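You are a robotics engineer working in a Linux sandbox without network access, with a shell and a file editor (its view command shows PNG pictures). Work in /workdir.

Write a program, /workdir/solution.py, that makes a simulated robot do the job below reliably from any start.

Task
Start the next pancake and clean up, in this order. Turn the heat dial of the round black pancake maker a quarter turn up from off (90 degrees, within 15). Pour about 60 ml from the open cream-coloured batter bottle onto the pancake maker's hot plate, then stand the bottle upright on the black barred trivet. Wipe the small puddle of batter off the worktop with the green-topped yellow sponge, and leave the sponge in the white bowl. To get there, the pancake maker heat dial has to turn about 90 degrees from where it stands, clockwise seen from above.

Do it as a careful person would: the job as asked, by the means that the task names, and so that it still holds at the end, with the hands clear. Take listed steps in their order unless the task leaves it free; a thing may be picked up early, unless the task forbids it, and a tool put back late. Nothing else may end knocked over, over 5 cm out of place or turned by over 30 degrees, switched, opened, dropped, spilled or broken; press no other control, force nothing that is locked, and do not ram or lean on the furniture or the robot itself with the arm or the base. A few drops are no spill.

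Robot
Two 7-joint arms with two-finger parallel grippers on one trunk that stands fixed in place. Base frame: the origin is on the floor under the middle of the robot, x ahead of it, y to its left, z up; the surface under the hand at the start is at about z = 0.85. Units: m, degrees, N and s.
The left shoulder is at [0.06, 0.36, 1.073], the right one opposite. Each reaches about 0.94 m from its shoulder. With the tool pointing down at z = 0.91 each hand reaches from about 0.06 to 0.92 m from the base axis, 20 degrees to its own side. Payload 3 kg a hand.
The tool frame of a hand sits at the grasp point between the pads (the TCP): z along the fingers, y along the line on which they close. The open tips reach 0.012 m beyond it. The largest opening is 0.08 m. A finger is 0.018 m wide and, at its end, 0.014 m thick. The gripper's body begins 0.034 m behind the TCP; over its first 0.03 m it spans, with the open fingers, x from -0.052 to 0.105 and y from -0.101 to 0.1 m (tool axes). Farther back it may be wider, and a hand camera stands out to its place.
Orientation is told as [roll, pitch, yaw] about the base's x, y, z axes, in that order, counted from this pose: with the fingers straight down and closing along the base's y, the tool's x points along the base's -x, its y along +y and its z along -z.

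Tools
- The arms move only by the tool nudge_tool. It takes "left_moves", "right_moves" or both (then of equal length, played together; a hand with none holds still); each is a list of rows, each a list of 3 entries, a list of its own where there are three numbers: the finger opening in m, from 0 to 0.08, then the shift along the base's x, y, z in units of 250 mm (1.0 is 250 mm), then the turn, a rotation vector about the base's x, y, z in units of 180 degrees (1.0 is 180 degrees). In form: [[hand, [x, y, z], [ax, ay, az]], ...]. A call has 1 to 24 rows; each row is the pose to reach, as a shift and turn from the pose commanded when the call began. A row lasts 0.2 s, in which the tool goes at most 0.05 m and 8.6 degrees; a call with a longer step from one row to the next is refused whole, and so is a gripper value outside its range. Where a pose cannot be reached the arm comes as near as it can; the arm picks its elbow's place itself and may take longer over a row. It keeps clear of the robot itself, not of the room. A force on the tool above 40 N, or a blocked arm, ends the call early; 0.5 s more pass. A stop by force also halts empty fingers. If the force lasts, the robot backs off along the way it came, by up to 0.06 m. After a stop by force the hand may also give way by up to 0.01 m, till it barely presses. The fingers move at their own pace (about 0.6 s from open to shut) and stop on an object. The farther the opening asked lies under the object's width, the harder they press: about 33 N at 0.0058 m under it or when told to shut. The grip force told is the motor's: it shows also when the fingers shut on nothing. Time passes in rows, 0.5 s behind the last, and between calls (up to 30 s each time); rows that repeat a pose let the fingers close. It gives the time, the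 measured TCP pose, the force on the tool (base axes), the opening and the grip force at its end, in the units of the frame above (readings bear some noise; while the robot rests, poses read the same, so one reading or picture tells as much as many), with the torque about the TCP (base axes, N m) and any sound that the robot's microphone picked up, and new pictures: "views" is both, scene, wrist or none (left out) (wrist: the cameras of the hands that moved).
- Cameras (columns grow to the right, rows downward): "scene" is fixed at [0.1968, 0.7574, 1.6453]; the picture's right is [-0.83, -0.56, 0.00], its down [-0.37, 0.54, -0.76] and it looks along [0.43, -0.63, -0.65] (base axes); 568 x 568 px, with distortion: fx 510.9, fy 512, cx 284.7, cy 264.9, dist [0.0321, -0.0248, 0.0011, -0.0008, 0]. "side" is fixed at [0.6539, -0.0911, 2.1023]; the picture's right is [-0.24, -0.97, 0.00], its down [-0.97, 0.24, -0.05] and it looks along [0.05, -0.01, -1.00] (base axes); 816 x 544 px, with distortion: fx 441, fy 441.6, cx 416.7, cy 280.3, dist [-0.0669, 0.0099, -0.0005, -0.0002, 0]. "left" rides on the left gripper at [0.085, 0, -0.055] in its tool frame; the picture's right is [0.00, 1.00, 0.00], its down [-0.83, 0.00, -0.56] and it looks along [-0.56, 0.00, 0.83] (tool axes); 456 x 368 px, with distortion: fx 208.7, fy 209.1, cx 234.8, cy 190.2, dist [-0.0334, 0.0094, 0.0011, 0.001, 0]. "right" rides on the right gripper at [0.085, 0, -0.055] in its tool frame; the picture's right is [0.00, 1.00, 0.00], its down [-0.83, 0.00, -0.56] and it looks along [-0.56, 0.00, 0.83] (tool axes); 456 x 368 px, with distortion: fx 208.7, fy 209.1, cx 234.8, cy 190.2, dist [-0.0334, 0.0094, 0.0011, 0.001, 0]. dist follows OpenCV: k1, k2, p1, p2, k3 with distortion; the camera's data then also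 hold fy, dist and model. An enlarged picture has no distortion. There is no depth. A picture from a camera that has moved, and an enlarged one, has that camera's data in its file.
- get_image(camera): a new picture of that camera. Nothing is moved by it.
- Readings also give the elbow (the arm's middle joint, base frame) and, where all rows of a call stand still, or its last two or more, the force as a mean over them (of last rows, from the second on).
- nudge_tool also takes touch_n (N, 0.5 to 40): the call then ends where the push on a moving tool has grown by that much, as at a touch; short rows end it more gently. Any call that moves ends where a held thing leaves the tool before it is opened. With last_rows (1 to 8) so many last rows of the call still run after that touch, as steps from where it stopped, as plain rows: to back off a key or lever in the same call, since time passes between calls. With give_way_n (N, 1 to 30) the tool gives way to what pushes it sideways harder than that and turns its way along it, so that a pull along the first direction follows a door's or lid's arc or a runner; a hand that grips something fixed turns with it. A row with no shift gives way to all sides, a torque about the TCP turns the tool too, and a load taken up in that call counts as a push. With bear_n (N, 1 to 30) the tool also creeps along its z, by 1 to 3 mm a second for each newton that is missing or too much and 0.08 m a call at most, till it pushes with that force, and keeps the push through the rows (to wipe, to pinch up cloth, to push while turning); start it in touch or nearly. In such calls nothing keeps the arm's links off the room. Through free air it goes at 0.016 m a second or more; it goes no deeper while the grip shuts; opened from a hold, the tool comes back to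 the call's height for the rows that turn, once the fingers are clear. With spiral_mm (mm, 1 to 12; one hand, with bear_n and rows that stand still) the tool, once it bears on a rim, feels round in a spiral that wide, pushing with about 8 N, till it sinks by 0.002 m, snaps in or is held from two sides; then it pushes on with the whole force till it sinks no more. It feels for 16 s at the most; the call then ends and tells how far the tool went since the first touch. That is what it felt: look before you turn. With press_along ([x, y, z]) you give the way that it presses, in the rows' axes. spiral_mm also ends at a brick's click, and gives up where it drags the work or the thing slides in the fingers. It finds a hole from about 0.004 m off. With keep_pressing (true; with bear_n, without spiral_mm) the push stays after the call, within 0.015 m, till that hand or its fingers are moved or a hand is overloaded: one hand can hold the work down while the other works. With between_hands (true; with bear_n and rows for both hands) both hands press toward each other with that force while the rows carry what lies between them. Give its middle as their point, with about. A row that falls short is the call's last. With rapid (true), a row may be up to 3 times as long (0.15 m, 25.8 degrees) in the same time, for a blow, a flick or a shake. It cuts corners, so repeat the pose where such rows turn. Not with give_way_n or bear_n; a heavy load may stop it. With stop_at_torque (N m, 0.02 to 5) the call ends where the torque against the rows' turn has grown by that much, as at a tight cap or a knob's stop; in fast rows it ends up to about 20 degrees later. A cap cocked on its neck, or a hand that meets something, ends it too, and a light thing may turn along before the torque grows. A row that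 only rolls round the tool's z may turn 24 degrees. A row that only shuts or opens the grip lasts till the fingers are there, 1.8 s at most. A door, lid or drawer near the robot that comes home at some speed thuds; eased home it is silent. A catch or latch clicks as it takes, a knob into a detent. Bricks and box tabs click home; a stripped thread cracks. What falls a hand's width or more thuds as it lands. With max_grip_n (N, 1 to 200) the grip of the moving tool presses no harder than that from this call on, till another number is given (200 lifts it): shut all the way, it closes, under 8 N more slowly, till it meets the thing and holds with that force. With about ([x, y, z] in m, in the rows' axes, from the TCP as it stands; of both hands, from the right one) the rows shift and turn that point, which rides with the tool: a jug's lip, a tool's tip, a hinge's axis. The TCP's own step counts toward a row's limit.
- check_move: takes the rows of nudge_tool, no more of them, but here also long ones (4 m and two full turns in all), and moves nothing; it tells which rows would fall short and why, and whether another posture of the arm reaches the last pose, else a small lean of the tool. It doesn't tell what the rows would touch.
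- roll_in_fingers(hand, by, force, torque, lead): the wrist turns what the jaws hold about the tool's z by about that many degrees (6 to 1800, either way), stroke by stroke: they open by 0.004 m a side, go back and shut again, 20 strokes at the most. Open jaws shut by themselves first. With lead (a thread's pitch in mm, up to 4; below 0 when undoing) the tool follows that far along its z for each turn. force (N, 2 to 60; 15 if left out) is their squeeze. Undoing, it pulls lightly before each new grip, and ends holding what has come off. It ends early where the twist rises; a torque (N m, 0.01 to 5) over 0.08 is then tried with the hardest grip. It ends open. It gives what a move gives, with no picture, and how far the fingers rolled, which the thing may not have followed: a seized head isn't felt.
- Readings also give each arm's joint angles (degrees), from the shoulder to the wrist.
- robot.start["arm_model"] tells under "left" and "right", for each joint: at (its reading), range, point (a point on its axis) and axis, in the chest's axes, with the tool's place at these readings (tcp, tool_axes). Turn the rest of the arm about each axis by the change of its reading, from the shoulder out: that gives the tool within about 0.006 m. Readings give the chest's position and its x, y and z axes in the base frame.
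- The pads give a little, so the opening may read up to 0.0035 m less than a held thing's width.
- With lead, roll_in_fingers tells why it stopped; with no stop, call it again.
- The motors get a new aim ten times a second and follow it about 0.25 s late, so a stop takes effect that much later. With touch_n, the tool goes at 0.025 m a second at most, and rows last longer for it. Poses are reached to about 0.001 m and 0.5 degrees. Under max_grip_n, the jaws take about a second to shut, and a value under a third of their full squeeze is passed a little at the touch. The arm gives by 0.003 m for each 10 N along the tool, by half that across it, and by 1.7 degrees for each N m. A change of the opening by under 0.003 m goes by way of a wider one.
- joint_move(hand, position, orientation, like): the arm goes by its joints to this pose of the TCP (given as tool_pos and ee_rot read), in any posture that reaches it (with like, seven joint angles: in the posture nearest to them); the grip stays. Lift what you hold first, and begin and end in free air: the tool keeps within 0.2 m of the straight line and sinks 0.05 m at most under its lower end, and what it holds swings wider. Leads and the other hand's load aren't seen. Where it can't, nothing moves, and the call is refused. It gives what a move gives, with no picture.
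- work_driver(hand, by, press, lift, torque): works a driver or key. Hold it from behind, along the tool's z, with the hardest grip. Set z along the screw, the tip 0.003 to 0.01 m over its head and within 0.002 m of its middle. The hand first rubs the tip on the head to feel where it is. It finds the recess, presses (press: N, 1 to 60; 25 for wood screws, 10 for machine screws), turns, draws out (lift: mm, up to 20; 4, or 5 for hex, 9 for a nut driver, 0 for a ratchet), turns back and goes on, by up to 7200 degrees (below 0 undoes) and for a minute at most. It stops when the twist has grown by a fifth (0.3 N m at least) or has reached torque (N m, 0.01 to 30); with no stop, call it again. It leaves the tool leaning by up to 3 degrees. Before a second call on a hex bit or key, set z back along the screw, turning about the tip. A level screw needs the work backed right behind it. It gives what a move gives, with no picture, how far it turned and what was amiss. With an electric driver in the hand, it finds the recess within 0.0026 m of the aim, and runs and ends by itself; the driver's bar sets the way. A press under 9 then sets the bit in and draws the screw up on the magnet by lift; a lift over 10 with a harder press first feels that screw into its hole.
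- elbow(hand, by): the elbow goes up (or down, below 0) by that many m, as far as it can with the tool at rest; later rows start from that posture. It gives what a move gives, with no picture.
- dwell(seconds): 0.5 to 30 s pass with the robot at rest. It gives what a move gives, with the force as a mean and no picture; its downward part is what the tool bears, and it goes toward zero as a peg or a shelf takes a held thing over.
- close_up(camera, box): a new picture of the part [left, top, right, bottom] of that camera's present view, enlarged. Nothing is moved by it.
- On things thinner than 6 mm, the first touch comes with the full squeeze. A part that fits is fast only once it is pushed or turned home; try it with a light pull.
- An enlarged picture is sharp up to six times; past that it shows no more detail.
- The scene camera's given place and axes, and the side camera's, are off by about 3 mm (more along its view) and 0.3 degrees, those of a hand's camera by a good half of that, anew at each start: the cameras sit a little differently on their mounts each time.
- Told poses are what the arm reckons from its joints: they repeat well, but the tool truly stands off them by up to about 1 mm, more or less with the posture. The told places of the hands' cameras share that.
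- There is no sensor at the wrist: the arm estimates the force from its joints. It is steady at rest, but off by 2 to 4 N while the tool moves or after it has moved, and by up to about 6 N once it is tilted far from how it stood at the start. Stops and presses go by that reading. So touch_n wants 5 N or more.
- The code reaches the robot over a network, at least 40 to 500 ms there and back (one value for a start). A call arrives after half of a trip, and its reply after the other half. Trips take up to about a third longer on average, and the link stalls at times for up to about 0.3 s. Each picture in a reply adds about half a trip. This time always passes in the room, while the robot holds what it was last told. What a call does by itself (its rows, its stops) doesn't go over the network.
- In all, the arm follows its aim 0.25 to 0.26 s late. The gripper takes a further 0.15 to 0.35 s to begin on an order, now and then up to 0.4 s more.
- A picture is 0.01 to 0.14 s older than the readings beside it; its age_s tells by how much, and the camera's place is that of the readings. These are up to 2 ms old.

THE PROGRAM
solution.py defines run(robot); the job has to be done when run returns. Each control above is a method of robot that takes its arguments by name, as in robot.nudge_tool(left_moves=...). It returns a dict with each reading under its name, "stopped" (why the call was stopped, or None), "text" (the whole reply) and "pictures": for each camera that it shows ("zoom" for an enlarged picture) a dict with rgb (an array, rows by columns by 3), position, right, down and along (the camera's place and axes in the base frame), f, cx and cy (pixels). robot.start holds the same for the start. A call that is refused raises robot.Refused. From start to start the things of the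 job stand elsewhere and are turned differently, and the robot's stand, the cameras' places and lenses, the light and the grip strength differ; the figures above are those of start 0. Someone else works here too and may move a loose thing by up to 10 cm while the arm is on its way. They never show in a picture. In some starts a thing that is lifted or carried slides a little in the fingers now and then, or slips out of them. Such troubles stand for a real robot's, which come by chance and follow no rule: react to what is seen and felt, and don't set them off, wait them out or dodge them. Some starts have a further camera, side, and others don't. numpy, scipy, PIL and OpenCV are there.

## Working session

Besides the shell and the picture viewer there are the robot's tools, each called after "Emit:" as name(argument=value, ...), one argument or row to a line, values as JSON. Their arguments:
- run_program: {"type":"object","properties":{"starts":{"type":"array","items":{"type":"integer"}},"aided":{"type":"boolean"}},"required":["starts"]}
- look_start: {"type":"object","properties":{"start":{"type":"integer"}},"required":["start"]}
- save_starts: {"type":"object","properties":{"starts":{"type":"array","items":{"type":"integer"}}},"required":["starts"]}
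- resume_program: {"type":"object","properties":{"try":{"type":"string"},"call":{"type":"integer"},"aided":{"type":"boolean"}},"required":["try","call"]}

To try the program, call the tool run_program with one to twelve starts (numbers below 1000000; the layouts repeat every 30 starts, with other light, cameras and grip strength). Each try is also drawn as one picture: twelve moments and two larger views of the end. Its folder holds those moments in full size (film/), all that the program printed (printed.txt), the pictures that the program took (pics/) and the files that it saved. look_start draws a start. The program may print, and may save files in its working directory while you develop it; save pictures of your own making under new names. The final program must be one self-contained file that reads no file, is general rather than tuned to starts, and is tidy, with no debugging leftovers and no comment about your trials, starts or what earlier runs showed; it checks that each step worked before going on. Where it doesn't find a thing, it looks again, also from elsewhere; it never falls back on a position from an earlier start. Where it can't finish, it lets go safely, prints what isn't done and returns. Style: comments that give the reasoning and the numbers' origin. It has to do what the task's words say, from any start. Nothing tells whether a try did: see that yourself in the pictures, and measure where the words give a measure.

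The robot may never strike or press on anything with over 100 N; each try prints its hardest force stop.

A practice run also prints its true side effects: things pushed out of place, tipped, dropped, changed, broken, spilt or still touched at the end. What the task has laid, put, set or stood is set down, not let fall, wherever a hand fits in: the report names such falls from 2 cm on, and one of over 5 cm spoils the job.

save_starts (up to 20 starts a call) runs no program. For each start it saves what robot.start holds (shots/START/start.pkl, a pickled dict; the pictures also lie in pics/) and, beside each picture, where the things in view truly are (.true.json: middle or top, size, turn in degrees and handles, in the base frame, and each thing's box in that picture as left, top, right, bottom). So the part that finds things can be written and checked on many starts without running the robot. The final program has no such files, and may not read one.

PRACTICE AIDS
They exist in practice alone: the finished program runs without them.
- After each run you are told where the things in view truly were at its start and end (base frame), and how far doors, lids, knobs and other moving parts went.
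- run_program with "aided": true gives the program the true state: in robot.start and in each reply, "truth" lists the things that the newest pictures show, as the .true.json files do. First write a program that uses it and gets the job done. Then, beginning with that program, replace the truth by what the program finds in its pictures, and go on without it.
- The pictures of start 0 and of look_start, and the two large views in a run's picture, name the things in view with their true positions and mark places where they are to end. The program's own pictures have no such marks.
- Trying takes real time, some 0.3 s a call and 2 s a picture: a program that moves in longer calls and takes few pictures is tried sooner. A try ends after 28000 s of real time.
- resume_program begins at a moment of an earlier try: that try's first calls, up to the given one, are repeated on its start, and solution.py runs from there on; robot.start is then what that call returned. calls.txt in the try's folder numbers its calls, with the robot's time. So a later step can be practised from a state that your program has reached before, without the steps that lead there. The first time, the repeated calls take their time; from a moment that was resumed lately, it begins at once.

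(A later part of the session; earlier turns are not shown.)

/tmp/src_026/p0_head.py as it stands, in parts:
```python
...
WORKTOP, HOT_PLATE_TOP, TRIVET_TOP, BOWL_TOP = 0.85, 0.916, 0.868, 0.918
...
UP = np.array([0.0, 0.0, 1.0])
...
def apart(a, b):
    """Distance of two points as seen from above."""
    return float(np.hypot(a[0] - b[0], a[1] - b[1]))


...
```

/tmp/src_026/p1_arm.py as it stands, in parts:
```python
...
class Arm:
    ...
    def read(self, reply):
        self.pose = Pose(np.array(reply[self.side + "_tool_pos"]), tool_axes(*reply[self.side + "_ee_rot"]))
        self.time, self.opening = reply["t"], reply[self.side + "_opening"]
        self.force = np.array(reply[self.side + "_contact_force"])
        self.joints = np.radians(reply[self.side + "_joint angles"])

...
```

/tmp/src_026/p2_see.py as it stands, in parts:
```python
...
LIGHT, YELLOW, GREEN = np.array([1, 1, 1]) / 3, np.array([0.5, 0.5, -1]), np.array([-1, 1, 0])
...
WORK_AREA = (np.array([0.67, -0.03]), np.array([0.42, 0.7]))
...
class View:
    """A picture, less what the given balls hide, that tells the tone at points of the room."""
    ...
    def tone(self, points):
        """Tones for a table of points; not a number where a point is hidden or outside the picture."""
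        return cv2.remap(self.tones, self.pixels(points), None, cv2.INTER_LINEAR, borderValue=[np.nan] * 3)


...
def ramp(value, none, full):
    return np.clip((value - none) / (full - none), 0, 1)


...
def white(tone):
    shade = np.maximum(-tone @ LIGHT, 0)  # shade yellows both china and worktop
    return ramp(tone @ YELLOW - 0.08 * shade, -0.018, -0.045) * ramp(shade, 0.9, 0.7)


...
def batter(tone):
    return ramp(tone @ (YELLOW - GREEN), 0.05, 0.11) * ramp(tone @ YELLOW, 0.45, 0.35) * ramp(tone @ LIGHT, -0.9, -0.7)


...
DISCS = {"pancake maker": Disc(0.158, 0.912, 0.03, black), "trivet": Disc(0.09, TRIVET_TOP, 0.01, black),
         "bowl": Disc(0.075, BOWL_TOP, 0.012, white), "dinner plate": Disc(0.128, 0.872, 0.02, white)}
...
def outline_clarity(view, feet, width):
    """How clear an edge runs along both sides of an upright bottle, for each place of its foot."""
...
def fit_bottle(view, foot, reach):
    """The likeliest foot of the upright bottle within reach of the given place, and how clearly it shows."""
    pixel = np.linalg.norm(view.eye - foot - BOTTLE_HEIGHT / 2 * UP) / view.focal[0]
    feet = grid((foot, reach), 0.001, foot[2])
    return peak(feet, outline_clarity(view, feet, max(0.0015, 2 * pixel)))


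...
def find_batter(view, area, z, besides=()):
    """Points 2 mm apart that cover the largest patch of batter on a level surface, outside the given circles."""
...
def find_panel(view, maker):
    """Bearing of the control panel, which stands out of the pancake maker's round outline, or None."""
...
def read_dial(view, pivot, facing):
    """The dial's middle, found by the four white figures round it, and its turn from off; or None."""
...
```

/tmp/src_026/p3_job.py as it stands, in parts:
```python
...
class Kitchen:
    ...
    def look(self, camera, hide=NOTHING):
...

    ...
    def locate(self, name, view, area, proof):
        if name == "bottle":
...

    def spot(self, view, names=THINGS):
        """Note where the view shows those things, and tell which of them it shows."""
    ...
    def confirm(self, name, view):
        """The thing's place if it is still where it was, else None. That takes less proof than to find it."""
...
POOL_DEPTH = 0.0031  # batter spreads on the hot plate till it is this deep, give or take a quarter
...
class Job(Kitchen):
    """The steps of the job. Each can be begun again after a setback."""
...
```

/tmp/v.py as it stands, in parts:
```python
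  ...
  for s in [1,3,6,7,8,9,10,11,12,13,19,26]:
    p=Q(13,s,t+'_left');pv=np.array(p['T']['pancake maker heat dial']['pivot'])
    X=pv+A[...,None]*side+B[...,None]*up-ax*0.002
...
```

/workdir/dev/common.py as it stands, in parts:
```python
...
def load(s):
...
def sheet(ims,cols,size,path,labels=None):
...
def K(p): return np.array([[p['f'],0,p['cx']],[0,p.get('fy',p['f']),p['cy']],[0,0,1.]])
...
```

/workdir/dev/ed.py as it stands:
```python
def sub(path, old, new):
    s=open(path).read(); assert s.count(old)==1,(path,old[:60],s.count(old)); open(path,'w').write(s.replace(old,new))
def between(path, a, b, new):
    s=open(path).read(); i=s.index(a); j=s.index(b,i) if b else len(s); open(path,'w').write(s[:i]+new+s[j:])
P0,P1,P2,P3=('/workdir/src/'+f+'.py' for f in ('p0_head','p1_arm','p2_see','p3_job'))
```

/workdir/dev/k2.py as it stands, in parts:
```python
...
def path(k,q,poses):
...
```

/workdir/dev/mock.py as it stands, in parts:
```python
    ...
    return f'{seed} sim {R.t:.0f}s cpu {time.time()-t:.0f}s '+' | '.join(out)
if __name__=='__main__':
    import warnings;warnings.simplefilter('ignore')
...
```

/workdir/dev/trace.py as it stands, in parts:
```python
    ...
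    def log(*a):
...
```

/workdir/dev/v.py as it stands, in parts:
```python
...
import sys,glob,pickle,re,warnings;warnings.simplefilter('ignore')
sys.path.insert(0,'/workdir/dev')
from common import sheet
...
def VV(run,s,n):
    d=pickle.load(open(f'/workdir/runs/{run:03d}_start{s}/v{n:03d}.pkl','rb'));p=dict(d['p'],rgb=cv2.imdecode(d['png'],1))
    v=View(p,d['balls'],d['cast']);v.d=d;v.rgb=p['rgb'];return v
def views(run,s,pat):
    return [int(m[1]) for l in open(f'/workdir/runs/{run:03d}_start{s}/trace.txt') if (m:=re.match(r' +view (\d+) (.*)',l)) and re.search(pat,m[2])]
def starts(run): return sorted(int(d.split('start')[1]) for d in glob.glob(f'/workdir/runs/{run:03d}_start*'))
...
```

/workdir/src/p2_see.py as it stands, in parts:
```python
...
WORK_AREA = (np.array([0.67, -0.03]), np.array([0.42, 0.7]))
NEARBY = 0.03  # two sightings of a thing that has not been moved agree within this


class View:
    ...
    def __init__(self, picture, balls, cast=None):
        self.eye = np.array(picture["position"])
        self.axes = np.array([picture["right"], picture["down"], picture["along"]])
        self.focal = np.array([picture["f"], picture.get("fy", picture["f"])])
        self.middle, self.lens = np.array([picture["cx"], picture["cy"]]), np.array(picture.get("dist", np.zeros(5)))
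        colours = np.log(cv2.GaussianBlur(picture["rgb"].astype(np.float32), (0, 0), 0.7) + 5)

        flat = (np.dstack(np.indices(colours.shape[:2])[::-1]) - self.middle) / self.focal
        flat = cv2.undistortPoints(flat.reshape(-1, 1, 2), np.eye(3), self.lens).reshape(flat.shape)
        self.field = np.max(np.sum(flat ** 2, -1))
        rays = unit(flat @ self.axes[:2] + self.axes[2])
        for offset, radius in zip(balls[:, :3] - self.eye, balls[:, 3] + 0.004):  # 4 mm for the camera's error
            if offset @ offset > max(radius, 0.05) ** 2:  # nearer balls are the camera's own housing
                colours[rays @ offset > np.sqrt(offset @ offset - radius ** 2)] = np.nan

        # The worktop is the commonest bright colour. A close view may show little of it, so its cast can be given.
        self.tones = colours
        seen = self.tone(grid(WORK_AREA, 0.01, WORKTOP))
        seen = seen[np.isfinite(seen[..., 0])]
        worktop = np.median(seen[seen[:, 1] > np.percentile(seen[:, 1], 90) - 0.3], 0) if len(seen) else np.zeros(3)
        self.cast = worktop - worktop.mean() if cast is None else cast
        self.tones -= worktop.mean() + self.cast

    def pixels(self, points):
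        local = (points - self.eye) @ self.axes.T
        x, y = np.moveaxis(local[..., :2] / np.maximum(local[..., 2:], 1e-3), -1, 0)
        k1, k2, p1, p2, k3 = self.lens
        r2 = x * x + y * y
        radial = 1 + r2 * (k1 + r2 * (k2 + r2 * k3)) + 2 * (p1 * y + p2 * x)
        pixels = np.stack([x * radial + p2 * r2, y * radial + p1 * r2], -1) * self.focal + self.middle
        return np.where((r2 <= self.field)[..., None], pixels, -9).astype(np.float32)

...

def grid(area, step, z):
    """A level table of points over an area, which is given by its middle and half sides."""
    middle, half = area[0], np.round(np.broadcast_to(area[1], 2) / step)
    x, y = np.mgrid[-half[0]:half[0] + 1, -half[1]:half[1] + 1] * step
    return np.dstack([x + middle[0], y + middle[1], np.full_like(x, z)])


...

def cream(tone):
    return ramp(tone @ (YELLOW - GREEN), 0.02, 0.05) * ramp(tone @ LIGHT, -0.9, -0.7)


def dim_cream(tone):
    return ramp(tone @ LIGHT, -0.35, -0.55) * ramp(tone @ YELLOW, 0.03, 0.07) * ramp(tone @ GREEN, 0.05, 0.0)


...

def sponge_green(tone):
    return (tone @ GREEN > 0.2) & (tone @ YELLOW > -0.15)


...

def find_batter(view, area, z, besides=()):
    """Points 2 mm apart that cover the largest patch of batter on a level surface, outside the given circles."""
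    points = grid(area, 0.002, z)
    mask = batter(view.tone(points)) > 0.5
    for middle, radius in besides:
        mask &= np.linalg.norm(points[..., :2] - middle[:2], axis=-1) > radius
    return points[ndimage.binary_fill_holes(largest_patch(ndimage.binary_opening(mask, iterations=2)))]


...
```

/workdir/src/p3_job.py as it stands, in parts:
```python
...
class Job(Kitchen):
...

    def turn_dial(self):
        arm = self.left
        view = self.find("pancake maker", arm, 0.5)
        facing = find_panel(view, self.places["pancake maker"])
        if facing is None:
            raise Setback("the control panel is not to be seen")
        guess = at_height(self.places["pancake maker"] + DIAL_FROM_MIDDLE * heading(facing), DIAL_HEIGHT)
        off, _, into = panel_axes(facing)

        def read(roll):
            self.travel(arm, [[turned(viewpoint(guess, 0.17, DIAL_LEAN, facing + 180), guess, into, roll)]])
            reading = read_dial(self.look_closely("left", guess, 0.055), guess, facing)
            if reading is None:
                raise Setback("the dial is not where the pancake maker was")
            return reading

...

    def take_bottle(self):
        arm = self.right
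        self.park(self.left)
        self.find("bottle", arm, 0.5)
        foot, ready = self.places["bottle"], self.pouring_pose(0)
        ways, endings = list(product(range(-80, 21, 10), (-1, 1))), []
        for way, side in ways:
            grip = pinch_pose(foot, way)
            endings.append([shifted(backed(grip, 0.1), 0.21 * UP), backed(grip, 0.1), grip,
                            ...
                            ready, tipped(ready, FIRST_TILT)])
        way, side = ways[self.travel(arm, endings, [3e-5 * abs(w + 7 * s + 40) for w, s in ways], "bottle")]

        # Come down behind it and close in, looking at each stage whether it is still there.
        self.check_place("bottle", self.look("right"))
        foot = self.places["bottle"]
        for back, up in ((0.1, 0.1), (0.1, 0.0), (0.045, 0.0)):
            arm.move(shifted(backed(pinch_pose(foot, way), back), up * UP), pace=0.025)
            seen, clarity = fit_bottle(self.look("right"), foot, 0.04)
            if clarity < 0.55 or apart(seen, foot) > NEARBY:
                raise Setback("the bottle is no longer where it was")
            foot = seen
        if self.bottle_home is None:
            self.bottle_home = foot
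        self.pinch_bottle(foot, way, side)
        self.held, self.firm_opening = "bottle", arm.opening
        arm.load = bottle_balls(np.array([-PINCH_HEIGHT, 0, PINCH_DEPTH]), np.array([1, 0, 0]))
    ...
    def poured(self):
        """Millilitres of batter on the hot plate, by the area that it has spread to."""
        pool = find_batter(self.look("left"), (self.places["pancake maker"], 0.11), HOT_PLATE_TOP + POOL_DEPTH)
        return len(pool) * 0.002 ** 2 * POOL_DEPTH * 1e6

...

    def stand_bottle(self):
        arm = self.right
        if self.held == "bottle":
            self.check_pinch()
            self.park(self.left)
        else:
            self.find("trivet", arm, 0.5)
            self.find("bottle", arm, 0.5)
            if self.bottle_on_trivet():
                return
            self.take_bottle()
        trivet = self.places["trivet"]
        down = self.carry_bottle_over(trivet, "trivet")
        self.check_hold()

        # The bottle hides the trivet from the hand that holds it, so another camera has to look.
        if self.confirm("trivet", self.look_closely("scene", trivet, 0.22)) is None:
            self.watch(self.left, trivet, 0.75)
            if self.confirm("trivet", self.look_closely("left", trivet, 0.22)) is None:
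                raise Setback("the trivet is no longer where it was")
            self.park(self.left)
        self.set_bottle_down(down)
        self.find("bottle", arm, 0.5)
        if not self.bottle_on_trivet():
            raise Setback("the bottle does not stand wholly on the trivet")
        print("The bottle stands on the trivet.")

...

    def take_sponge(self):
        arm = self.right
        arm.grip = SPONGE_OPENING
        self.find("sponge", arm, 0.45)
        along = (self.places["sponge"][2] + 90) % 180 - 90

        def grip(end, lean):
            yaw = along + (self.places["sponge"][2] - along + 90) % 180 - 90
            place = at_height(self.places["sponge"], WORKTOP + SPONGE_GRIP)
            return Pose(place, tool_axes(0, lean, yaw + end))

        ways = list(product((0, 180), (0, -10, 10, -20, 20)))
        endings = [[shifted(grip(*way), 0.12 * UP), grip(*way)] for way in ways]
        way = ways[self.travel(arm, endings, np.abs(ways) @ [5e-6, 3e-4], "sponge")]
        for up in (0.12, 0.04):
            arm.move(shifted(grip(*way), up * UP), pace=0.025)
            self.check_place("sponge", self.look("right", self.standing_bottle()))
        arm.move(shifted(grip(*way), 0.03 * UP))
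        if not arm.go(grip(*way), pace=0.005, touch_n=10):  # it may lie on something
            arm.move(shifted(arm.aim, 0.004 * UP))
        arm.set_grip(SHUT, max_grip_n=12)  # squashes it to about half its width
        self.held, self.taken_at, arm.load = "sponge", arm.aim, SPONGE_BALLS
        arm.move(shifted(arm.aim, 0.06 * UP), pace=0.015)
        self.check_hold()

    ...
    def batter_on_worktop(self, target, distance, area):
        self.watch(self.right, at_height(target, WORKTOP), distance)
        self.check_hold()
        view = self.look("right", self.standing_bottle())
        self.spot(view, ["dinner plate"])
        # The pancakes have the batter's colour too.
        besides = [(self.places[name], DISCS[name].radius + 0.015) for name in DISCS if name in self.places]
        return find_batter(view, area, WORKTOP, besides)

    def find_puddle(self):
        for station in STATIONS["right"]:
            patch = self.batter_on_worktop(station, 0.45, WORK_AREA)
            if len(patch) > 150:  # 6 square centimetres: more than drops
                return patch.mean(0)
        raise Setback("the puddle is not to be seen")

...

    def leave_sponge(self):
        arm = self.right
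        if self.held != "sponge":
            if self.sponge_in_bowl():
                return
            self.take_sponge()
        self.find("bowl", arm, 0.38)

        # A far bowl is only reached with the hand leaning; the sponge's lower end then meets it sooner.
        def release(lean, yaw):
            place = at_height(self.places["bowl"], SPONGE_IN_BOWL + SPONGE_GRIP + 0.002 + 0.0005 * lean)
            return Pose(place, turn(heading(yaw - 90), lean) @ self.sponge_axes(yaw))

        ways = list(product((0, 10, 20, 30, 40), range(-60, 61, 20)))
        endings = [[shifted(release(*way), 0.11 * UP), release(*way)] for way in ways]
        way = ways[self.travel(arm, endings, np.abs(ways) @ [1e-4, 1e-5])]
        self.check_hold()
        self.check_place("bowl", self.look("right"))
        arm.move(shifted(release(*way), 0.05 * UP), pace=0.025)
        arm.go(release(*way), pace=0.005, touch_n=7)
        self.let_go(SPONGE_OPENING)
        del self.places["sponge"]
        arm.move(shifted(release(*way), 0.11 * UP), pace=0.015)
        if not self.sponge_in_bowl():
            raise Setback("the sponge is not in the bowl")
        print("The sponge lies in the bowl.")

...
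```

View /tmp/a.png

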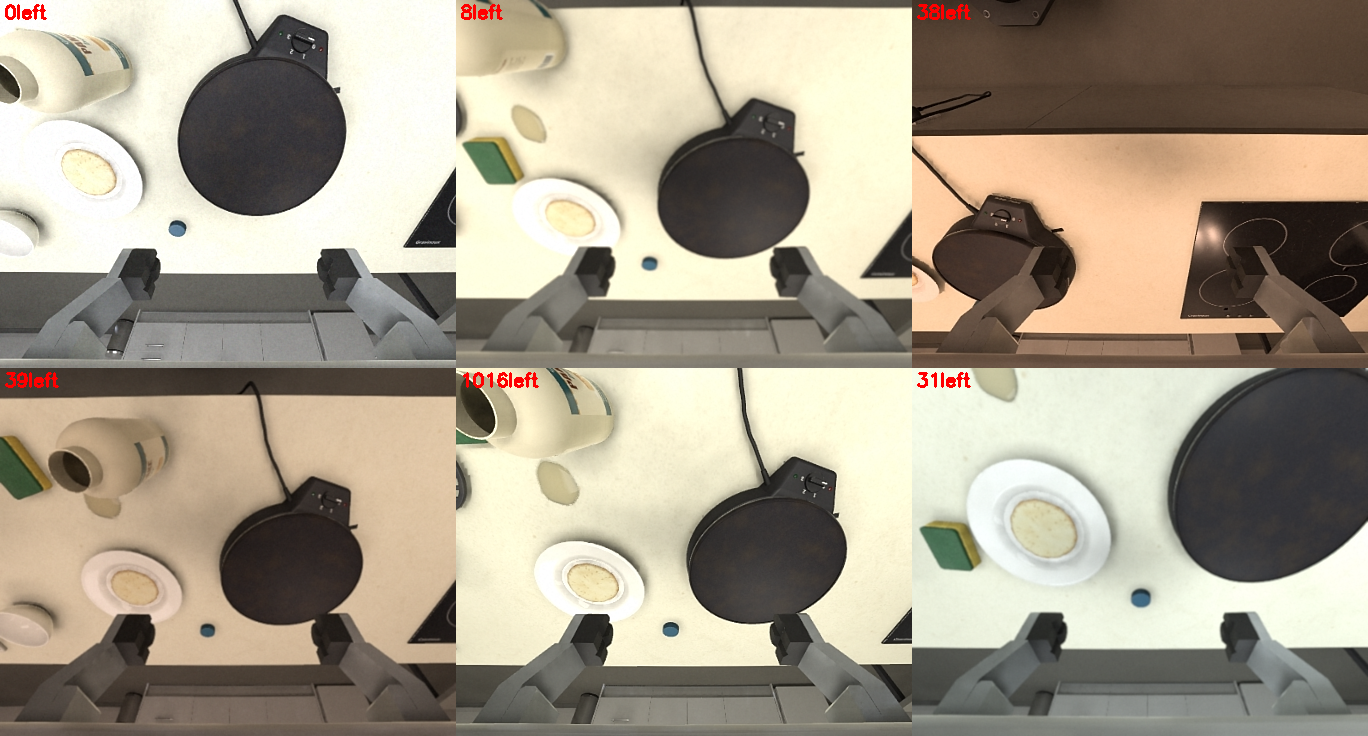

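```bash
cd /workdir && cat > /tmp/ed1.py <<'E'
import sys; sys.path.insert(0,'/workdir/dev')
from ed import *
sub(P2,'''agree within this
''','''agree within this
CLIPPED = np.log(248 + 5)  # grain and blur pull an overexposed channel down from 255 to about this
''')
between(P2,"        # The worktop is the commonest","    def pixels",'''        # A close view may show little of the worktop, so its cast can be given. Blue is the last to be overexposed.
        self.tones, clipped = colours, (colours > CLIPPED) & (colours[..., 2:] < CLIPPED)
        seen = self.tone(grid(WORK_AREA, 0.01, WORKTOP))
        self.cast = commonest_bright(seen[seen.max(-1) < CLIPPED]) if cast is None else cast
        self.tones -= self.cast - self.cast[2] + commonest_bright(seen[np.isfinite(seen[..., 2])])[2]
        # An overexposed channel is taken to follow the next dimmer one, as it does on the worktop.
        order = np.argsort(self.cast)
        for dimmer, channel in zip(order, order[1:]):
            np.maximum(colours[..., channel], colours[..., dimmer], out=colours[..., channel], where=clipped[..., channel])

''')
sub(P2,'''def grid(area''','''def commonest_bright(colours):
    """The colour of the worktop, picked from colours seen on it and on what stands there."""
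    if len(colours) == 0:
        return np.zeros(3)
    return np.median(colours[colours[:, 2] > np.percentile(colours[:, 2], 90) - 0.3], 0)


def grid(area''')
sub(P2,'''def sponge_green(tone):''','''def pancake(tone):
    return np.maximum(batter(tone), tone @ LIGHT > -0.3)  # overexposed batter is pale, but far lighter than glare


def sponge_green(tone):''')
sub(P2,'def find_batter(view, area, z, besides=()):','def find_batter(view, area, z, colour, besides=()):')
sub(P2,'mask = batter(view','mask = colour(view')
sub(P3,'''        pool = find_batter(self.look("left"), (self.places["pancake maker"], 0.11), HOT_PLATE_TOP + POOL_DEPTH)''','''        pool = find_batter(self.look("left"), (self.places["pancake maker"], 0.11), HOT_PLATE_TOP + POOL_DEPTH, pancake)''')
sub(P3,'find_batter(view, area, WORKTOP, besides)','find_batter(view, area, WORKTOP, batter, besides)')
E
python3 /tmp/ed1.py; cat > dev/reg.py <<'E'
"""Replays the perception of traced runs at a given exposure (worktop's brightest channel; 0 = as taken)."""
import sys; sys.path.insert(0,'/workdir/dev')
from v import *
pk=peak
def peak(*a):
    r=pk(*a); SC.append(r[1]); return r
import v as V_; V_.peak=peak; SC=[]
def vec(t):
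    m=re.search(r'\[([^]]*)\]',t); return np.array([float(x) for x in m[1].replace(',',' ').split()]) if m else None
def replay(run,s,level,only=None):
    L=open(f'/workdir/runs/{run:03d}_start{s}/trace.txt').read().splitlines()
    casts,gains,out={}, {}, []; K=Job.__new__(Job); puddle=None; sc={}
    for l in L:
        if m:=re.match(r' +view (\d+) (\w+) (\w+) (\w+)',l):
            n,cam,f1,f2=int(m[1]),m[2],m[3],m[4]; view=None
            if only and cam not in only: continue
            d=pickle.load(open(f'/workdir/runs/{run:03d}_start{s}/v{n:03d}.pkl','rb'));p=dict(d['p'],rgb=cv2.imdecode(d['png'],1))
            if cam not in gains:
                v0=View(p,d['balls']); raw=np.log(cv2.GaussianBlur(p['rgb'].astype(np.float32),(0,0),.7)+5)
                top=np.exp(np.nanmedian(raw[...,2]-v0.tones[...,2])+v0.cast.max()-v0.cast[2])-5
                gains[cam]=max(1,level/top)
            if gains[cam]>1: p['rgb']=np.clip(p['rgb']*gains[cam],0,255).astype(np.uint8)
            view=View(p,d['balls'],casts.get(cam)); casts[cam]=view.cast; K.places,K.held=d['places'],d['held']
        elif view is None if 'view' in dir() else True: continue
        elif m:=re.match(r' +locate ([a-z ]+) (0\.\d+) (None|\[[^]]*\])',l):
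            name,proof,ref=m[1],float(m[2]),vec(m[3])
            key={'turn_dial':'pancake maker','take_bottle':'bottle','pour':'pancake maker','stand_bottle':'bottle','take_sponge':'sponge','leave_sponge':'bowl','sponge_in_bowl':'bowl'}.get(f2) if f1=='find' else None
            if proof>.5 and name!=key: continue
            del SC[:]; r=K.locate(name,view,WORK_AREA if proof>.5 else (K.places[name],.12),proof)
            if name=='bowl': sc.setdefault('bowl',[]).append(round(float(SC[0]),2))
            if r is None and proof>.5: r=K.confirm(name,view)
            if r is None or ref is not None and apart(r,ref)>0.005: out.append(f'v{n} {name} {proof} {"none" if r is None else round(apart(r,ref),3)}')
        elif l.startswith('    fit_bottle'):
            ref=vec(l); r,c=fit_bottle(view,ref,0.015)
            if c<.6 or apart(r,ref)>.002: out.append(f'v{n} fit {c:.2f} {apart(r,ref):.4f}')
        elif l.startswith('    find_panel'):
            ref=float(l.split()[1]); facing=ref; r=find_panel(view,pickle.load(open(f'/workdir/runs/{run:03d}_start{s}/v{n+1:03d}.pkl','rb'))['places']['pancake maker'])
            if r is None or abs(r-ref)>2: out.append(f'v{n} panel {r} {ref}')
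        elif l.startswith('    read_dial'):
            ref=float(re.search(r'float64\(([-\d.]+)',l)[1]); r=read_dial(view,vec(l),facing)
            if r is None or abs(r[1]-ref)>3: out.append(f'v{n} dial {r} {ref}')
        elif l.startswith('    batter'):
            ref=float(l.split()[1])
            if f1=='poured': a=len(find_batter(view,(K.places['pancake maker'],.11),.9191,pancake))*.04
            else:
                if f2=='find_puddle': puddle=vec(l)
                K.spot(view,['dinner plate'])
                a=len(find_batter(view,WORK_AREA if f2=='find_puddle' else (puddle,.1),.85,batter,[(K.places[k],DISCS[k].radius+.015) for k in DISCS if k in K.places]))*.04
                sc.setdefault('puddle',[]).append(round(a))
            if abs(a-ref)>0.06*ref+(ref>0)*2: out.append(f'v{n} {f1} {a:.1f}/{ref}')
    print(run,s,{k[0]:round(float(g),2) for k,g in gains.items()},sc,'; '.join(out),flush=True)
if __name__=='__main__':
    level=float(sys.argv[1])
    for run in eval(sys.argv[2]):
        for s in starts(run): replay(run,s,level,sys.argv[3:] or None)
E
export OMP_NUM_THREADS=1 OPENBLAS_NUM_THREADS=1; (time python3 dev/reg.py 0 "[26,22]" > /tmp/r0.txt 2>&1) & python3 dev/reg.py 270 "[26,22]" > /tmp/r1.txt 2>&1; wait; cat /tmp/r0.txt; echo; cat /tmp/r1.txt
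```

```text
26 45 {'s': 1.0, 'l': 1.0, 'r': 1.0} {'puddle': [41, 43, 0], 'bowl': [0.93, 0.93, 0.85]} 
26 46 {'s': 1.0, 'l': 1.0, 'r': 1.0} {'puddle': [26, 28, 0], 'bowl': [0.92, 0.96, 0.86]} 
26 47 {'s': 1.0, 'l': 1.0, 'r': 1.0} {'puddle': [42, 43, 0], 'bowl': [0.92, 0.85, 0.92]} v15 fit 0.81 0.0037
26 48 {'s': 1.0, 'l': 1.0, 'r': 1.0} {'puddle': [28, 28, 0], 'bowl': [0.92, 0.94, 0.9]} 
26 49 {'s': 1.0, 'l': 1.0, 'r': 1.0} {'puddle': [44, 45, 0], 'bowl': [0.94, 0.91, 0.91]} v15 fit 0.81 0.0106; v17 fit 0.89 0.0022; v28 trivet 0.35 none
26 50 {'s': 1.0, 'l': 1.0, 'r': 1.0} {'puddle': [41, 42, 0], 'bowl': [0.91, 0.93, 0.73]} 
26 51 {'s': 1.0, 'l': 1.0, 'r': 1.0} {'puddle': [27, 28, 0], 'bowl': [0.93, 0.94, 0.88]} v15 fit 0.76 0.0058
26 52 {'s': 1.0, 'l': 1.0, 'r': 1.0} {'puddle': [40, 41, 0], 'bowl': [0.84, 0.86, 0.72]} 
26 53 {'s': 1.0, 'l': 1.0, 'r': 1.0} {'puddle': [41, 43, 0], 'bowl': [0.88, 0.96, 0.68]} 
26 54 {'s': 1.0, 'l': 1.0, 'r': 1.0} {'puddle': [27, 0, 0, 0], 'bowl': [0.72, 0.89, 0.73, 0.67]} v32 batter_on_worktop 27.2/567.2; v36 batter_on_worktop 0.0/18.6; v37 batter_on_worktop 0.0/119.1
26 55 {'s': 1.0, 'l': 1.0, 'r': 1.0} {'puddle': [43, 43, 0], 'bowl': [0.93, 0.91, 0.75]} v15 fit 0.72 0.0045; v21 bottle 0.35 none; v25 fit 0.88 0.0045; v33 poured 78.2/87.1; v34 poured 174.0/191.5
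26 56 {'s': 1.0, 'l': 1.0, 'r': 1.0} {'puddle': [44, 44, 0], 'bowl': [0.92, 0.96, 0.89]} v29 trivet 0.35 none
22 33 {'s': 1.0, 'l': 1.0, 'r': 1.0} {'puddle': [27, 29, 0], 'bowl': [0.91, 0.94, 0.79]} v16 fit 0.73 0.0027
22 34 {'s': 1.0, 'l': 1.0, 'r': 1.0} {'puddle': [44, 45, 0], 'bowl': [0.88, 0.93, 0.75]} 
22 35 {'s': 1.0, 'l': 1.0, 'r': 1.0} {'puddle': [44, 45, 0], 'bowl': [0.85, 0.96, 0.78]} 
22 37 {'s': 1.0, 'l': 1.0, 'r': 1.0} {'puddle': [43, 42, 0], 'bowl': [0.89, 0.9, 0.77]} 
22 38 {'s': 1.0, 'l': 1.0, 'r': 1.0} {} 
22 39 {'s': 1.0, 'l': 1.0, 'r': 1.0} {'puddle': [41, 41, 0], 'bowl': [0.82, 0.93, 0.71]} 
22 40 {'s': 1.0, 'l': 1.0, 'r': 1.0} {'puddle': [43, 44, 0], 'bowl': [0.92, 0.97, 0.75]} 
22 44 {'s': 1.0, 'l': 1.0, 'r': 1.0} {'puddle': [42, 43, 0], 'bowl': [0.94, 0.95, 0.76]} v17 fit 0.80 0.0022

26 45 {'s': 1.4, 'l': 1.32, 'r': 1.45} {'puddle': [41, 43, 0], 'bowl': [0.87, 0.63, 0.47]} v15 fit 0.65 0.0029; v17 fit 0.59 0.0010
26 46 {'s': 1.22, 'l': 1.17, 'r': 1.22} {'puddle': [26, 28, 0], 'bowl': [0.7, 0.95, 0.77]} 
26 47 {'s': 1.31, 'l': 1.26, 'r': 1.3} {'puddle': [43, 44, 0], 'bowl': [0.94, 0.84, 0.92]} v15 fit 0.65 0.0022
26 48 {'s': 1.39, 'l': 1.32, 'r': 1.34} {'puddle': [27, 28, 0], 'bowl': [0.89, 0.95, 0.9]} v16 fit 0.81 0.0028
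26 49 {'s': 1.28, 'l': 1.11, 'r': 1.37} {'puddle': [41, 44, 0], 'bowl': [0.79, 0.87, 0.84]} v15 fit 0.61 0.0040; v17 fit 0.62 0.0025; v28 trivet 0.35 none
26 50 {'s': 1.2, 'l': 1.25, 'r': 1.39} {'puddle': [40, 42, 0], 'bowl': [0.68, 0.74, 0.3]} v38 bowl 0.6 none
26 51 {'s': 1.28, 'l': 1.39, 'r': 1.22} {'puddle': [27, 28, 0], 'bowl': [0.84, 0.88, 0.38]} v16 fit 0.72 0.0054
26 52 {'s': 1.14, 'l': 1.33, 'r': 1.18} {'puddle': [39, 40, 0], 'bowl': [0.48, 0.87, 0.76]} v16 fit 0.72 0.0033; v17 fit 0.68 0.0022
26 53 {'s': 1.26, 'l': 1.24, 'r': 1.4} {'puddle': [38, 42, 0], 'bowl': [0.76, 0.8, 0.65]} v15 fit 0.61 0.0084; v16 fit 0.73 0.0021; v22 fit 0.60 0.0028; v33 trivet 0.35 0.009
26 54 {'s': 1.14, 'l': 1.21, 'r': 1.0} {'puddle': [27, 0, 0, 0], 'bowl': [0.72, 0.89, 0.73, 0.67]} v32 batter_on_worktop 27.2/567.2; v36 batter_on_worktop 0.0/18.6; v37 batter_on_worktop 0.0/119.1
26 55 {'s': 1.3, 'l': 1.0, 'r': 1.28} {'puddle': [41, 42, 0], 'bowl': [0.78, 0.86, 0.68]} v15 fit 0.55 0.0045; v21 bottle 0.35 none; v24 fit 0.56 0.0000; v26 fit 0.52 0.0000; v33 poured 78.2/87.1; v34 poured 174.0/191.5
26 56 {'s': 1.27, 'l': 1.29, 'r': 1.47} {'puddle': [46, 45, 0], 'bowl': [0.94, 0.95, 0.92]} v29 trivet 0.35 none
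22 33 {'s': 1.42, 'l': 1.31, 'r': 1.34} {'puddle': [28, 29, 0], 'bowl': [0.79, 0.94, 0.78]} 
22 34 {'s': 1.09, 'l': 1.35, 'r': 1.19} {'puddle': [42, 43, 0], 'bowl': [0.78, 0.89, 0.72]} v15 fit 0.59 0.0004
22 35 {'s': 1.42, 'l': 1.26, 'r': 1.24} {'puddle': [41, 43, 0], 'bowl': [0.77, 0.94, 0.73]} v16 fit 0.51 0.0056; v17 fit 0.59 0.0005; v23 fit 0.52 0.0031
22 37 {'s': 1.18, 'l': 1.19, 'r': 1.38} {'puddle': [28, 38, 0], 'bowl': [0.39, 0.86, 0.79]} v15 fit 0.50 0.0046; v16 fit 0.47 0.0139; v17 fit 0.57 0.0036; v21 fit 0.51 0.0000; v36 fit 0.51 0.0000; v37 fit 0.55 0.0002; v38 fit 0.48 0.0000; v43 batter_on_worktop 27.8/42.7
22 38 {'s': 1.29, 'l': 1.03, 'r': 1.43} {} v15 fit 0.75 0.0032; v25 fit 0.68 0.0032
22 39 {'s': 1.21, 'l': 1.28, 'r': 1.32} {'puddle': [40, 41, 0], 'bowl': [0.73, 0.92, 0.69]} v15 fit 0.57 0.0005
22 40 {'s': 1.26, 'l': 1.34, 'r': 1.36} {'puddle': [43, 44, 0], 'bowl': [0.84, 0.93, 0.66]} v17 fit 0.58 0.0051
22 44 {'s': 1.35, 'l': 1.42, 'r': 1.37} {'puddle': [41, 43, 0], 'bowl': [0.89, 0.95, 0.73]} v17 fit 0.76 0.0022
real	2m42.170s
user	2m30.110s
sys	0m5.921s
```

```bash
cd /workdir && cat > /tmp/e4.py <<'E'
import sys; sys.path.insert(0,'/workdir/dev')
from v import *
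import v as V_
from reg import vec
cream0=cream
def cream1(tone): return np.maximum(cream0(tone), (np.abs(tone@YELLOW)<1e-3)|(np.abs(tone@GREEN)<1e-4))
def cream2(tone): return np.maximum(cream0(tone), ramp(tone@LIGHT,-0.2,-0.1))
def cream3(tone): return np.maximum(cream0(tone), ramp(tone@LIGHT,-0.2,-0.1)*(1-white(tone)))
res={}
for run,s in [(26,45),(26,49),(26,53),(26,55),(22,35),(22,37),(22,40),(22,39),(26,47),(26,52)]:
    L=open(f'/workdir/runs/{run:03d}_start{s}/trace.txt').read().splitlines()
    v0=VV(run,s,3); raw=np.log(cv2.GaussianBlur(v0.rgb.astype(np.float32),(0,0),.7)+5)
    top=np.exp(np.nanmedian(raw[...,2]-v0.tones[...,2])+v0.cast.max()-v0.cast[2])-5
    k=0
    for a,l in zip(L,L[1:]):
        if l.startswith('    fit_bottle') and k<3:
            k+=1
            n=int(a.split()[1]); ref=vec(l); w=VV(run,s,n)
            for g in (1,270/top):
                G=lambda x:dict(x.d['p'],rgb=np.clip(x.rgb*float(g),0,255).astype(np.uint8))
                view=View(G(w),w.d['balls'],View(G(v0),v0.d['balls']).cast)
                for j,c in enumerate((cream0,cream2,cream3)):
                    V_.cream=c
                    feet=grid((ref,0.14),0.002,ref[2]); pixel=np.linalg.norm(view.eye-ref-0.106*UP)/view.focal[0]
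                    C=outline_clarity(view,feet,max(.0015,2*pixel)); D=np.linalg.norm(feet-ref,axis=-1)
                    r,cl=fit_bottle(view,ref,0.02)
                    res.setdefault((g>1,j),[]).append((cl,apart(r,ref),C[D>0.03].max()))
for k,r in res.items():
    r=np.array(r); print(k,'true',np.percentile(r[:,0],[0,10,50]).round(2),'err',np.percentile(r[:,1],[50,90,100]).round(4),'false',np.percentile(r[:,2],[50,90,100]).round(2))
E
time python3 /tmp/e4.py
```

```text
(False, 0) true [0.7  0.72 0.81] err [0.     0.0024 0.0106] false [0.43 0.51 0.53]
(False, 1) true [0.71 0.75 0.82] err [0.0003 0.0032 0.0106] false [0.47 0.54 0.6 ]
(False, 2) true [0.71 0.75 0.82] err [0.0003 0.0032 0.0106] false [0.46 0.53 0.59]
(np.True_, 0) true [0.47 0.54 0.65] err [0.0014 0.0051 0.0139] false [0.4  0.44 0.48]
(np.True_, 1) true [0.61 0.7  0.78] err [0.0005 0.0042 0.0052] false [0.47 0.54 0.6 ]
(np.True_, 2) true [0.53 0.6  0.77] err [0.0005 0.004  0.0061] false [0.44 0.49 0.56]
real	1m39.361s
user	1m31.723s
sys	0m11.534s
```

```bash
cd /workdir && cat > /tmp/ed2.py <<'E'
import sys; sys.path.insert(0,'/workdir/dev')
from ed import *
between(P2,"def cream(tone):","def dim_cream",'''def pale(tone):
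    """So light that overexposure may have bleached it."""
    return ramp(tone @ LIGHT, -0.25, -0.15)


def cream(tone):
    return np.maximum(ramp(tone @ (YELLOW - GREEN), 0.02, 0.05) * ramp(tone @ LIGHT, -0.9, -0.7), pale(tone))


''')
between(P2,"def pancake(tone):","def sponge_green(",'''def pancake(tone):
    return np.maximum(batter(tone), pale(tone))


''')
sub(P3,'''if len(patch) > 150:  # 6 square centimetres: more than drops''','''if 6e-4 < len(patch) * 0.002 ** 2 < 120e-4:  # more than drops, less than a hand would cover''')
E
python3 /tmp/ed2.py; grep -n "" runs/026_start55/trace.txt | sed -n '/view 17 /,/view 24 /p' | cut -c1-220; cat runs/026_start55/printed.txt | head -n 12 | cut -c1-300
```

```text
86:   view 17 right take_bottle pour
87:    fit_bottle (array([ 0.5015, -0.0835,  0.85  ]), np.float64(0.9060346034053381)) [0.906]
88:      t80.2 r [ 0.4769 -0.0541  0.9447] F[-1.2 -0.9  0.1] o0.0799  
89:      t82.2 r [ 0.4937 -0.0734  0.9453] F[-1.5  0.6  1.7] o0.0799  
90:      t83.6 r [ 0.4934 -0.073   0.9454] F[-1.4  0.8  1.3] o0.0770  
91:      t85.1 r [ 0.4928 -0.0736  0.9454] F[-0.2 -0.1  0. ] o0.0799  
92:      t85.9 r [ 0.4836 -0.0621  0.9455] F[ 0.3 -1.2  0.3] o0.0799  
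93:      t86.9 r [ 0.4806 -0.0637  0.9447] F[-1.  -2.2  1.3] o0.0799  
94:      t88.7 r [ 0.4963 -0.0795  0.9449] F[-2.3 -0.1  2.3] o0.0799  
95:      t90.0 r [ 0.4963 -0.0796  0.9452] F[-1.2 -0.6  4.1] o0.0795  
96:      t91.2 r [ 0.4971 -0.0795  0.9552] F[-0.4 -1.1 -2.8] o0.0795  
97:      t93.0 r [ 0.4971 -0.0796  1.0446] F[-0.3 -0.9 -4.7] o0.0795  
98:   view 18 right check_pinch take_bottle
99:    bottle_sag -0.01 []
100:      t97.4 l [0.6985 0.3327 1.2589] F[-0.9 -0.8  0.5] o0.0799  
101:  travel watch/l [None, 0.93, 14.0, 0.016, 39.0, 80.0] q[ 24.  25. -32.  60.  11. 102. -33.] [0.6985 0.3327 1.2589]
102:   view 19 left find pour
103:    locate pancake maker 0.6 [0.7774 0.2906 0.912 ] [0.806]
104:    locate sponge 0.6 [  0.6144  -0.2062 171.1708] [0.055 0.081]
105:      t103.1 r [0.7602 0.1555 1.0449] F[ 0.2 -1.8 -3.5] o0.0741  
106:  travel pour/r [None, 0.93, 0.0, 0.01, 5.0, 5.0] q[  28.   50.   22.   72. -130.   58.  -55.] [0.7602 0.1555 1.0449]
107:>> Setback: the bottle has slid toward the finger tips.
108:      t104.1 l [0.6985 0.3329 1.2588] F[ 0.  -0.9  0.4] o0.0799  
109:      t107.4 l [0.4504 0.5999 1.2498] F[-1.  -0.4 -0.6] o0.0799  
110:  travel park/l [None, 0.93, 0.0, 0.033, 1.0, 1.0] q[ 20. -25. -40. 111. -16.  89. -17.] [0.4504 0.5999 1.2498]
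111:      t108.2 l [0.4501 0.6001 1.2499] F[-0.8  0.3  0.3] o0.0799  
112:      t110.7 r [0.6715 0.0812 1.0487] F[-0.1 -1.8 -1.8] o0.0640 stopped in row 8 (right hand): the held thing left the tool; the commanded pose is now the measured one ['heard: thud', 'stopped in row 8 (right hand): 
113:  travel carry_bottle_over/r FAILED the right arm did not get through: stopped in row 8 (right hand): the held thing left the tool; the commanded pose is now the measured one q[  24.   30.   23.  105. -131.   65.  -4
114:      t114.4 l [0.6992 0.3352 1.2584] F[ 0.1 -0.4 -0.1] o0.0799  
115:  travel watch/l [None, 0.93, 14.0, 0.016, 34.0, 80.0] q[ 24.  25. -32.  59.  11. 102. -34.] [0.6992 0.3352 1.2584]
116:   view 20 left find pour
117:    locate pancake maker 0.6 [0.7778 0.2903 0.912 ] [0.775]
118:      t118.1 r [0.7613 0.1544 1.0469] F[ 2.1 -2.3  6.9] o0.0641  
119:  travel pour/r [None, 0.93, 0.0, 0.01, 5.0, 5.0] q[  28.   50.   22.   72. -130.   58.  -55.] [0.7613 0.1544 1.0469]
120:>> Setback: the bottle has slipped out of the hand.
121:      t119.9 r [0.7616 0.1542 1.0469] F[ 0.3 -2.   1.2] o0.0799  
122:      t120.9 l [0.6994 0.3355 1.2594] F[-1.2  0.5 -1.2] o0.0799  
123:      t124.2 l [0.4493 0.6002 1.2501] F[-0.4 -0.1 -0.4] o0.0799  
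124:  travel park/l [None, 0.93, 0.0, 0.033, 1.0, 1.0] q[ 18. -25. -39. 111. -15.  89. -18.] [0.4493 0.6002 1.2501]
125:      t125.0 l [0.4497 0.5999 1.2501] F[-0.5  0.9 -0.7] o0.0799  
126:      t130.8 r [ 0.6191 -0.3183  1.2251] F[1.4 0.7 2. ] o0.0799  
127:      t132.2 r [ 0.6005 -0.3802  1.2482] F[0.8 0.9 0.8] o0.0799  
128:  travel park/r [None, 0.93, 0.0, 0.038, 1.0, 1.0] q[-18.  -3.  15.  96.   1.  87.  -3.] [ 0.6005 -0.3802  1.2482]
129:      t133.6 r [ 0.6004 -0.3792  1.25  ] F[-0.2  0.7  0.9] o0.0799  
130:      t135.2 l [0.4502 0.6    1.2501] F[-1.2 -0.1 -0.3] o0.0799  
131:  travel park/l [None, 0.93, 0.0, 0.048, 1.0, 1.0] q[ 18. -25. -39. 111. -15.  89. -18.] [0.4502 0.6    1.2501]
132:      t135.9 l [0.4502 0.6    1.2501] F[-0.7 -0.2  0.1] o0.0799  
133:      t139.3 r [ 0.5284 -0.093   1.2687] F[-0.2  1.3  2. ] o0.0799  
134:  travel watch/r [None, 0.93, 5.0, 0.023, 56.0, 80.0] q[ 14.  11.  15.  73.   6. 113.  30.] [ 0.5284 -0.093   1.2687]
135:   view 21 right find take_bottle
136:    locate trivet 0.6 [ 0.542 -0.541  0.868] [0.77]
137:    locate dinner plate 0.6 [ 0.847 -0.102  0.872] [0.94]
138:    locate sponge 0.6 [  0.6125  -0.2173 169.3115] [0.06 0.09]
139:    locate bottle 0.35 None [0.3  0.19]
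140:      t144.5 r [ 0.495  -0.1283  1.2587] F[0.5 2.  2. ] o0.0799  
141:  travel watch/r [None, 0.93, 17.0, 0.043, 56.0, 80.0] q[ 13.  -9.  15. 100.   0.  92. -33.] [ 0.495  -0.1283  1.2587]
142:   view 22 right find take_bottle
143:    locate dinner plate 0.6 [ 0.85  -0.103  0.872] [0.937]
144:    locate bottle 0.6 [0.692 0.06  0.85 ] [0.878 0.667]
145:    locate sponge 0.6 [  0.6152  -0.2192 168.4951] [0.061 0.091]
146:      t151.8 r [0.5741 0.0597 1.1546] F[-0.2 -1.6  0.1] o0.0799  
147:  travel take_bottle/r [None, 0.93, 16.0, 0.016, 9.0, 22.0] q[  23.    6.   28.  121. -119.   60.  -46.] [0.5741 0.0597 1.1546]
148:   view 23 right take_bottle pour
149:    locate bottle 0.35 [0.698 0.068 0.85 ] [0.953 0.46 ]
150:      t153.8 r [0.5803 0.068  1.0447] F[ 0.4 -1.1  1.5] o0.0799  
151:   view 24 right take_bottle pour
The heat dial stands at 88 degrees.
Setback: the bottle has slid toward the finger tips.
Setback: the bottle has slipped out of the hand.
About 59 ml of batter are on the hot plate.
The bottle stands on the trivet.
The puddle is wiped up.
The sponge lies in the bowl.
The job is done.
```

```bash
cd /workdir && cat > /tmp/e2.py <<'E'
import sys; sys.path.insert(0,'/workdir/dev')
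from v import *
ns=[17,18,19,20,21,22]
sheet([VV(26,55,n).rgb for n in ns],3,(456,368),'/tmp/a.png',ns)
E
python3 /tmp/e2.py
```

```text
(no output)
```

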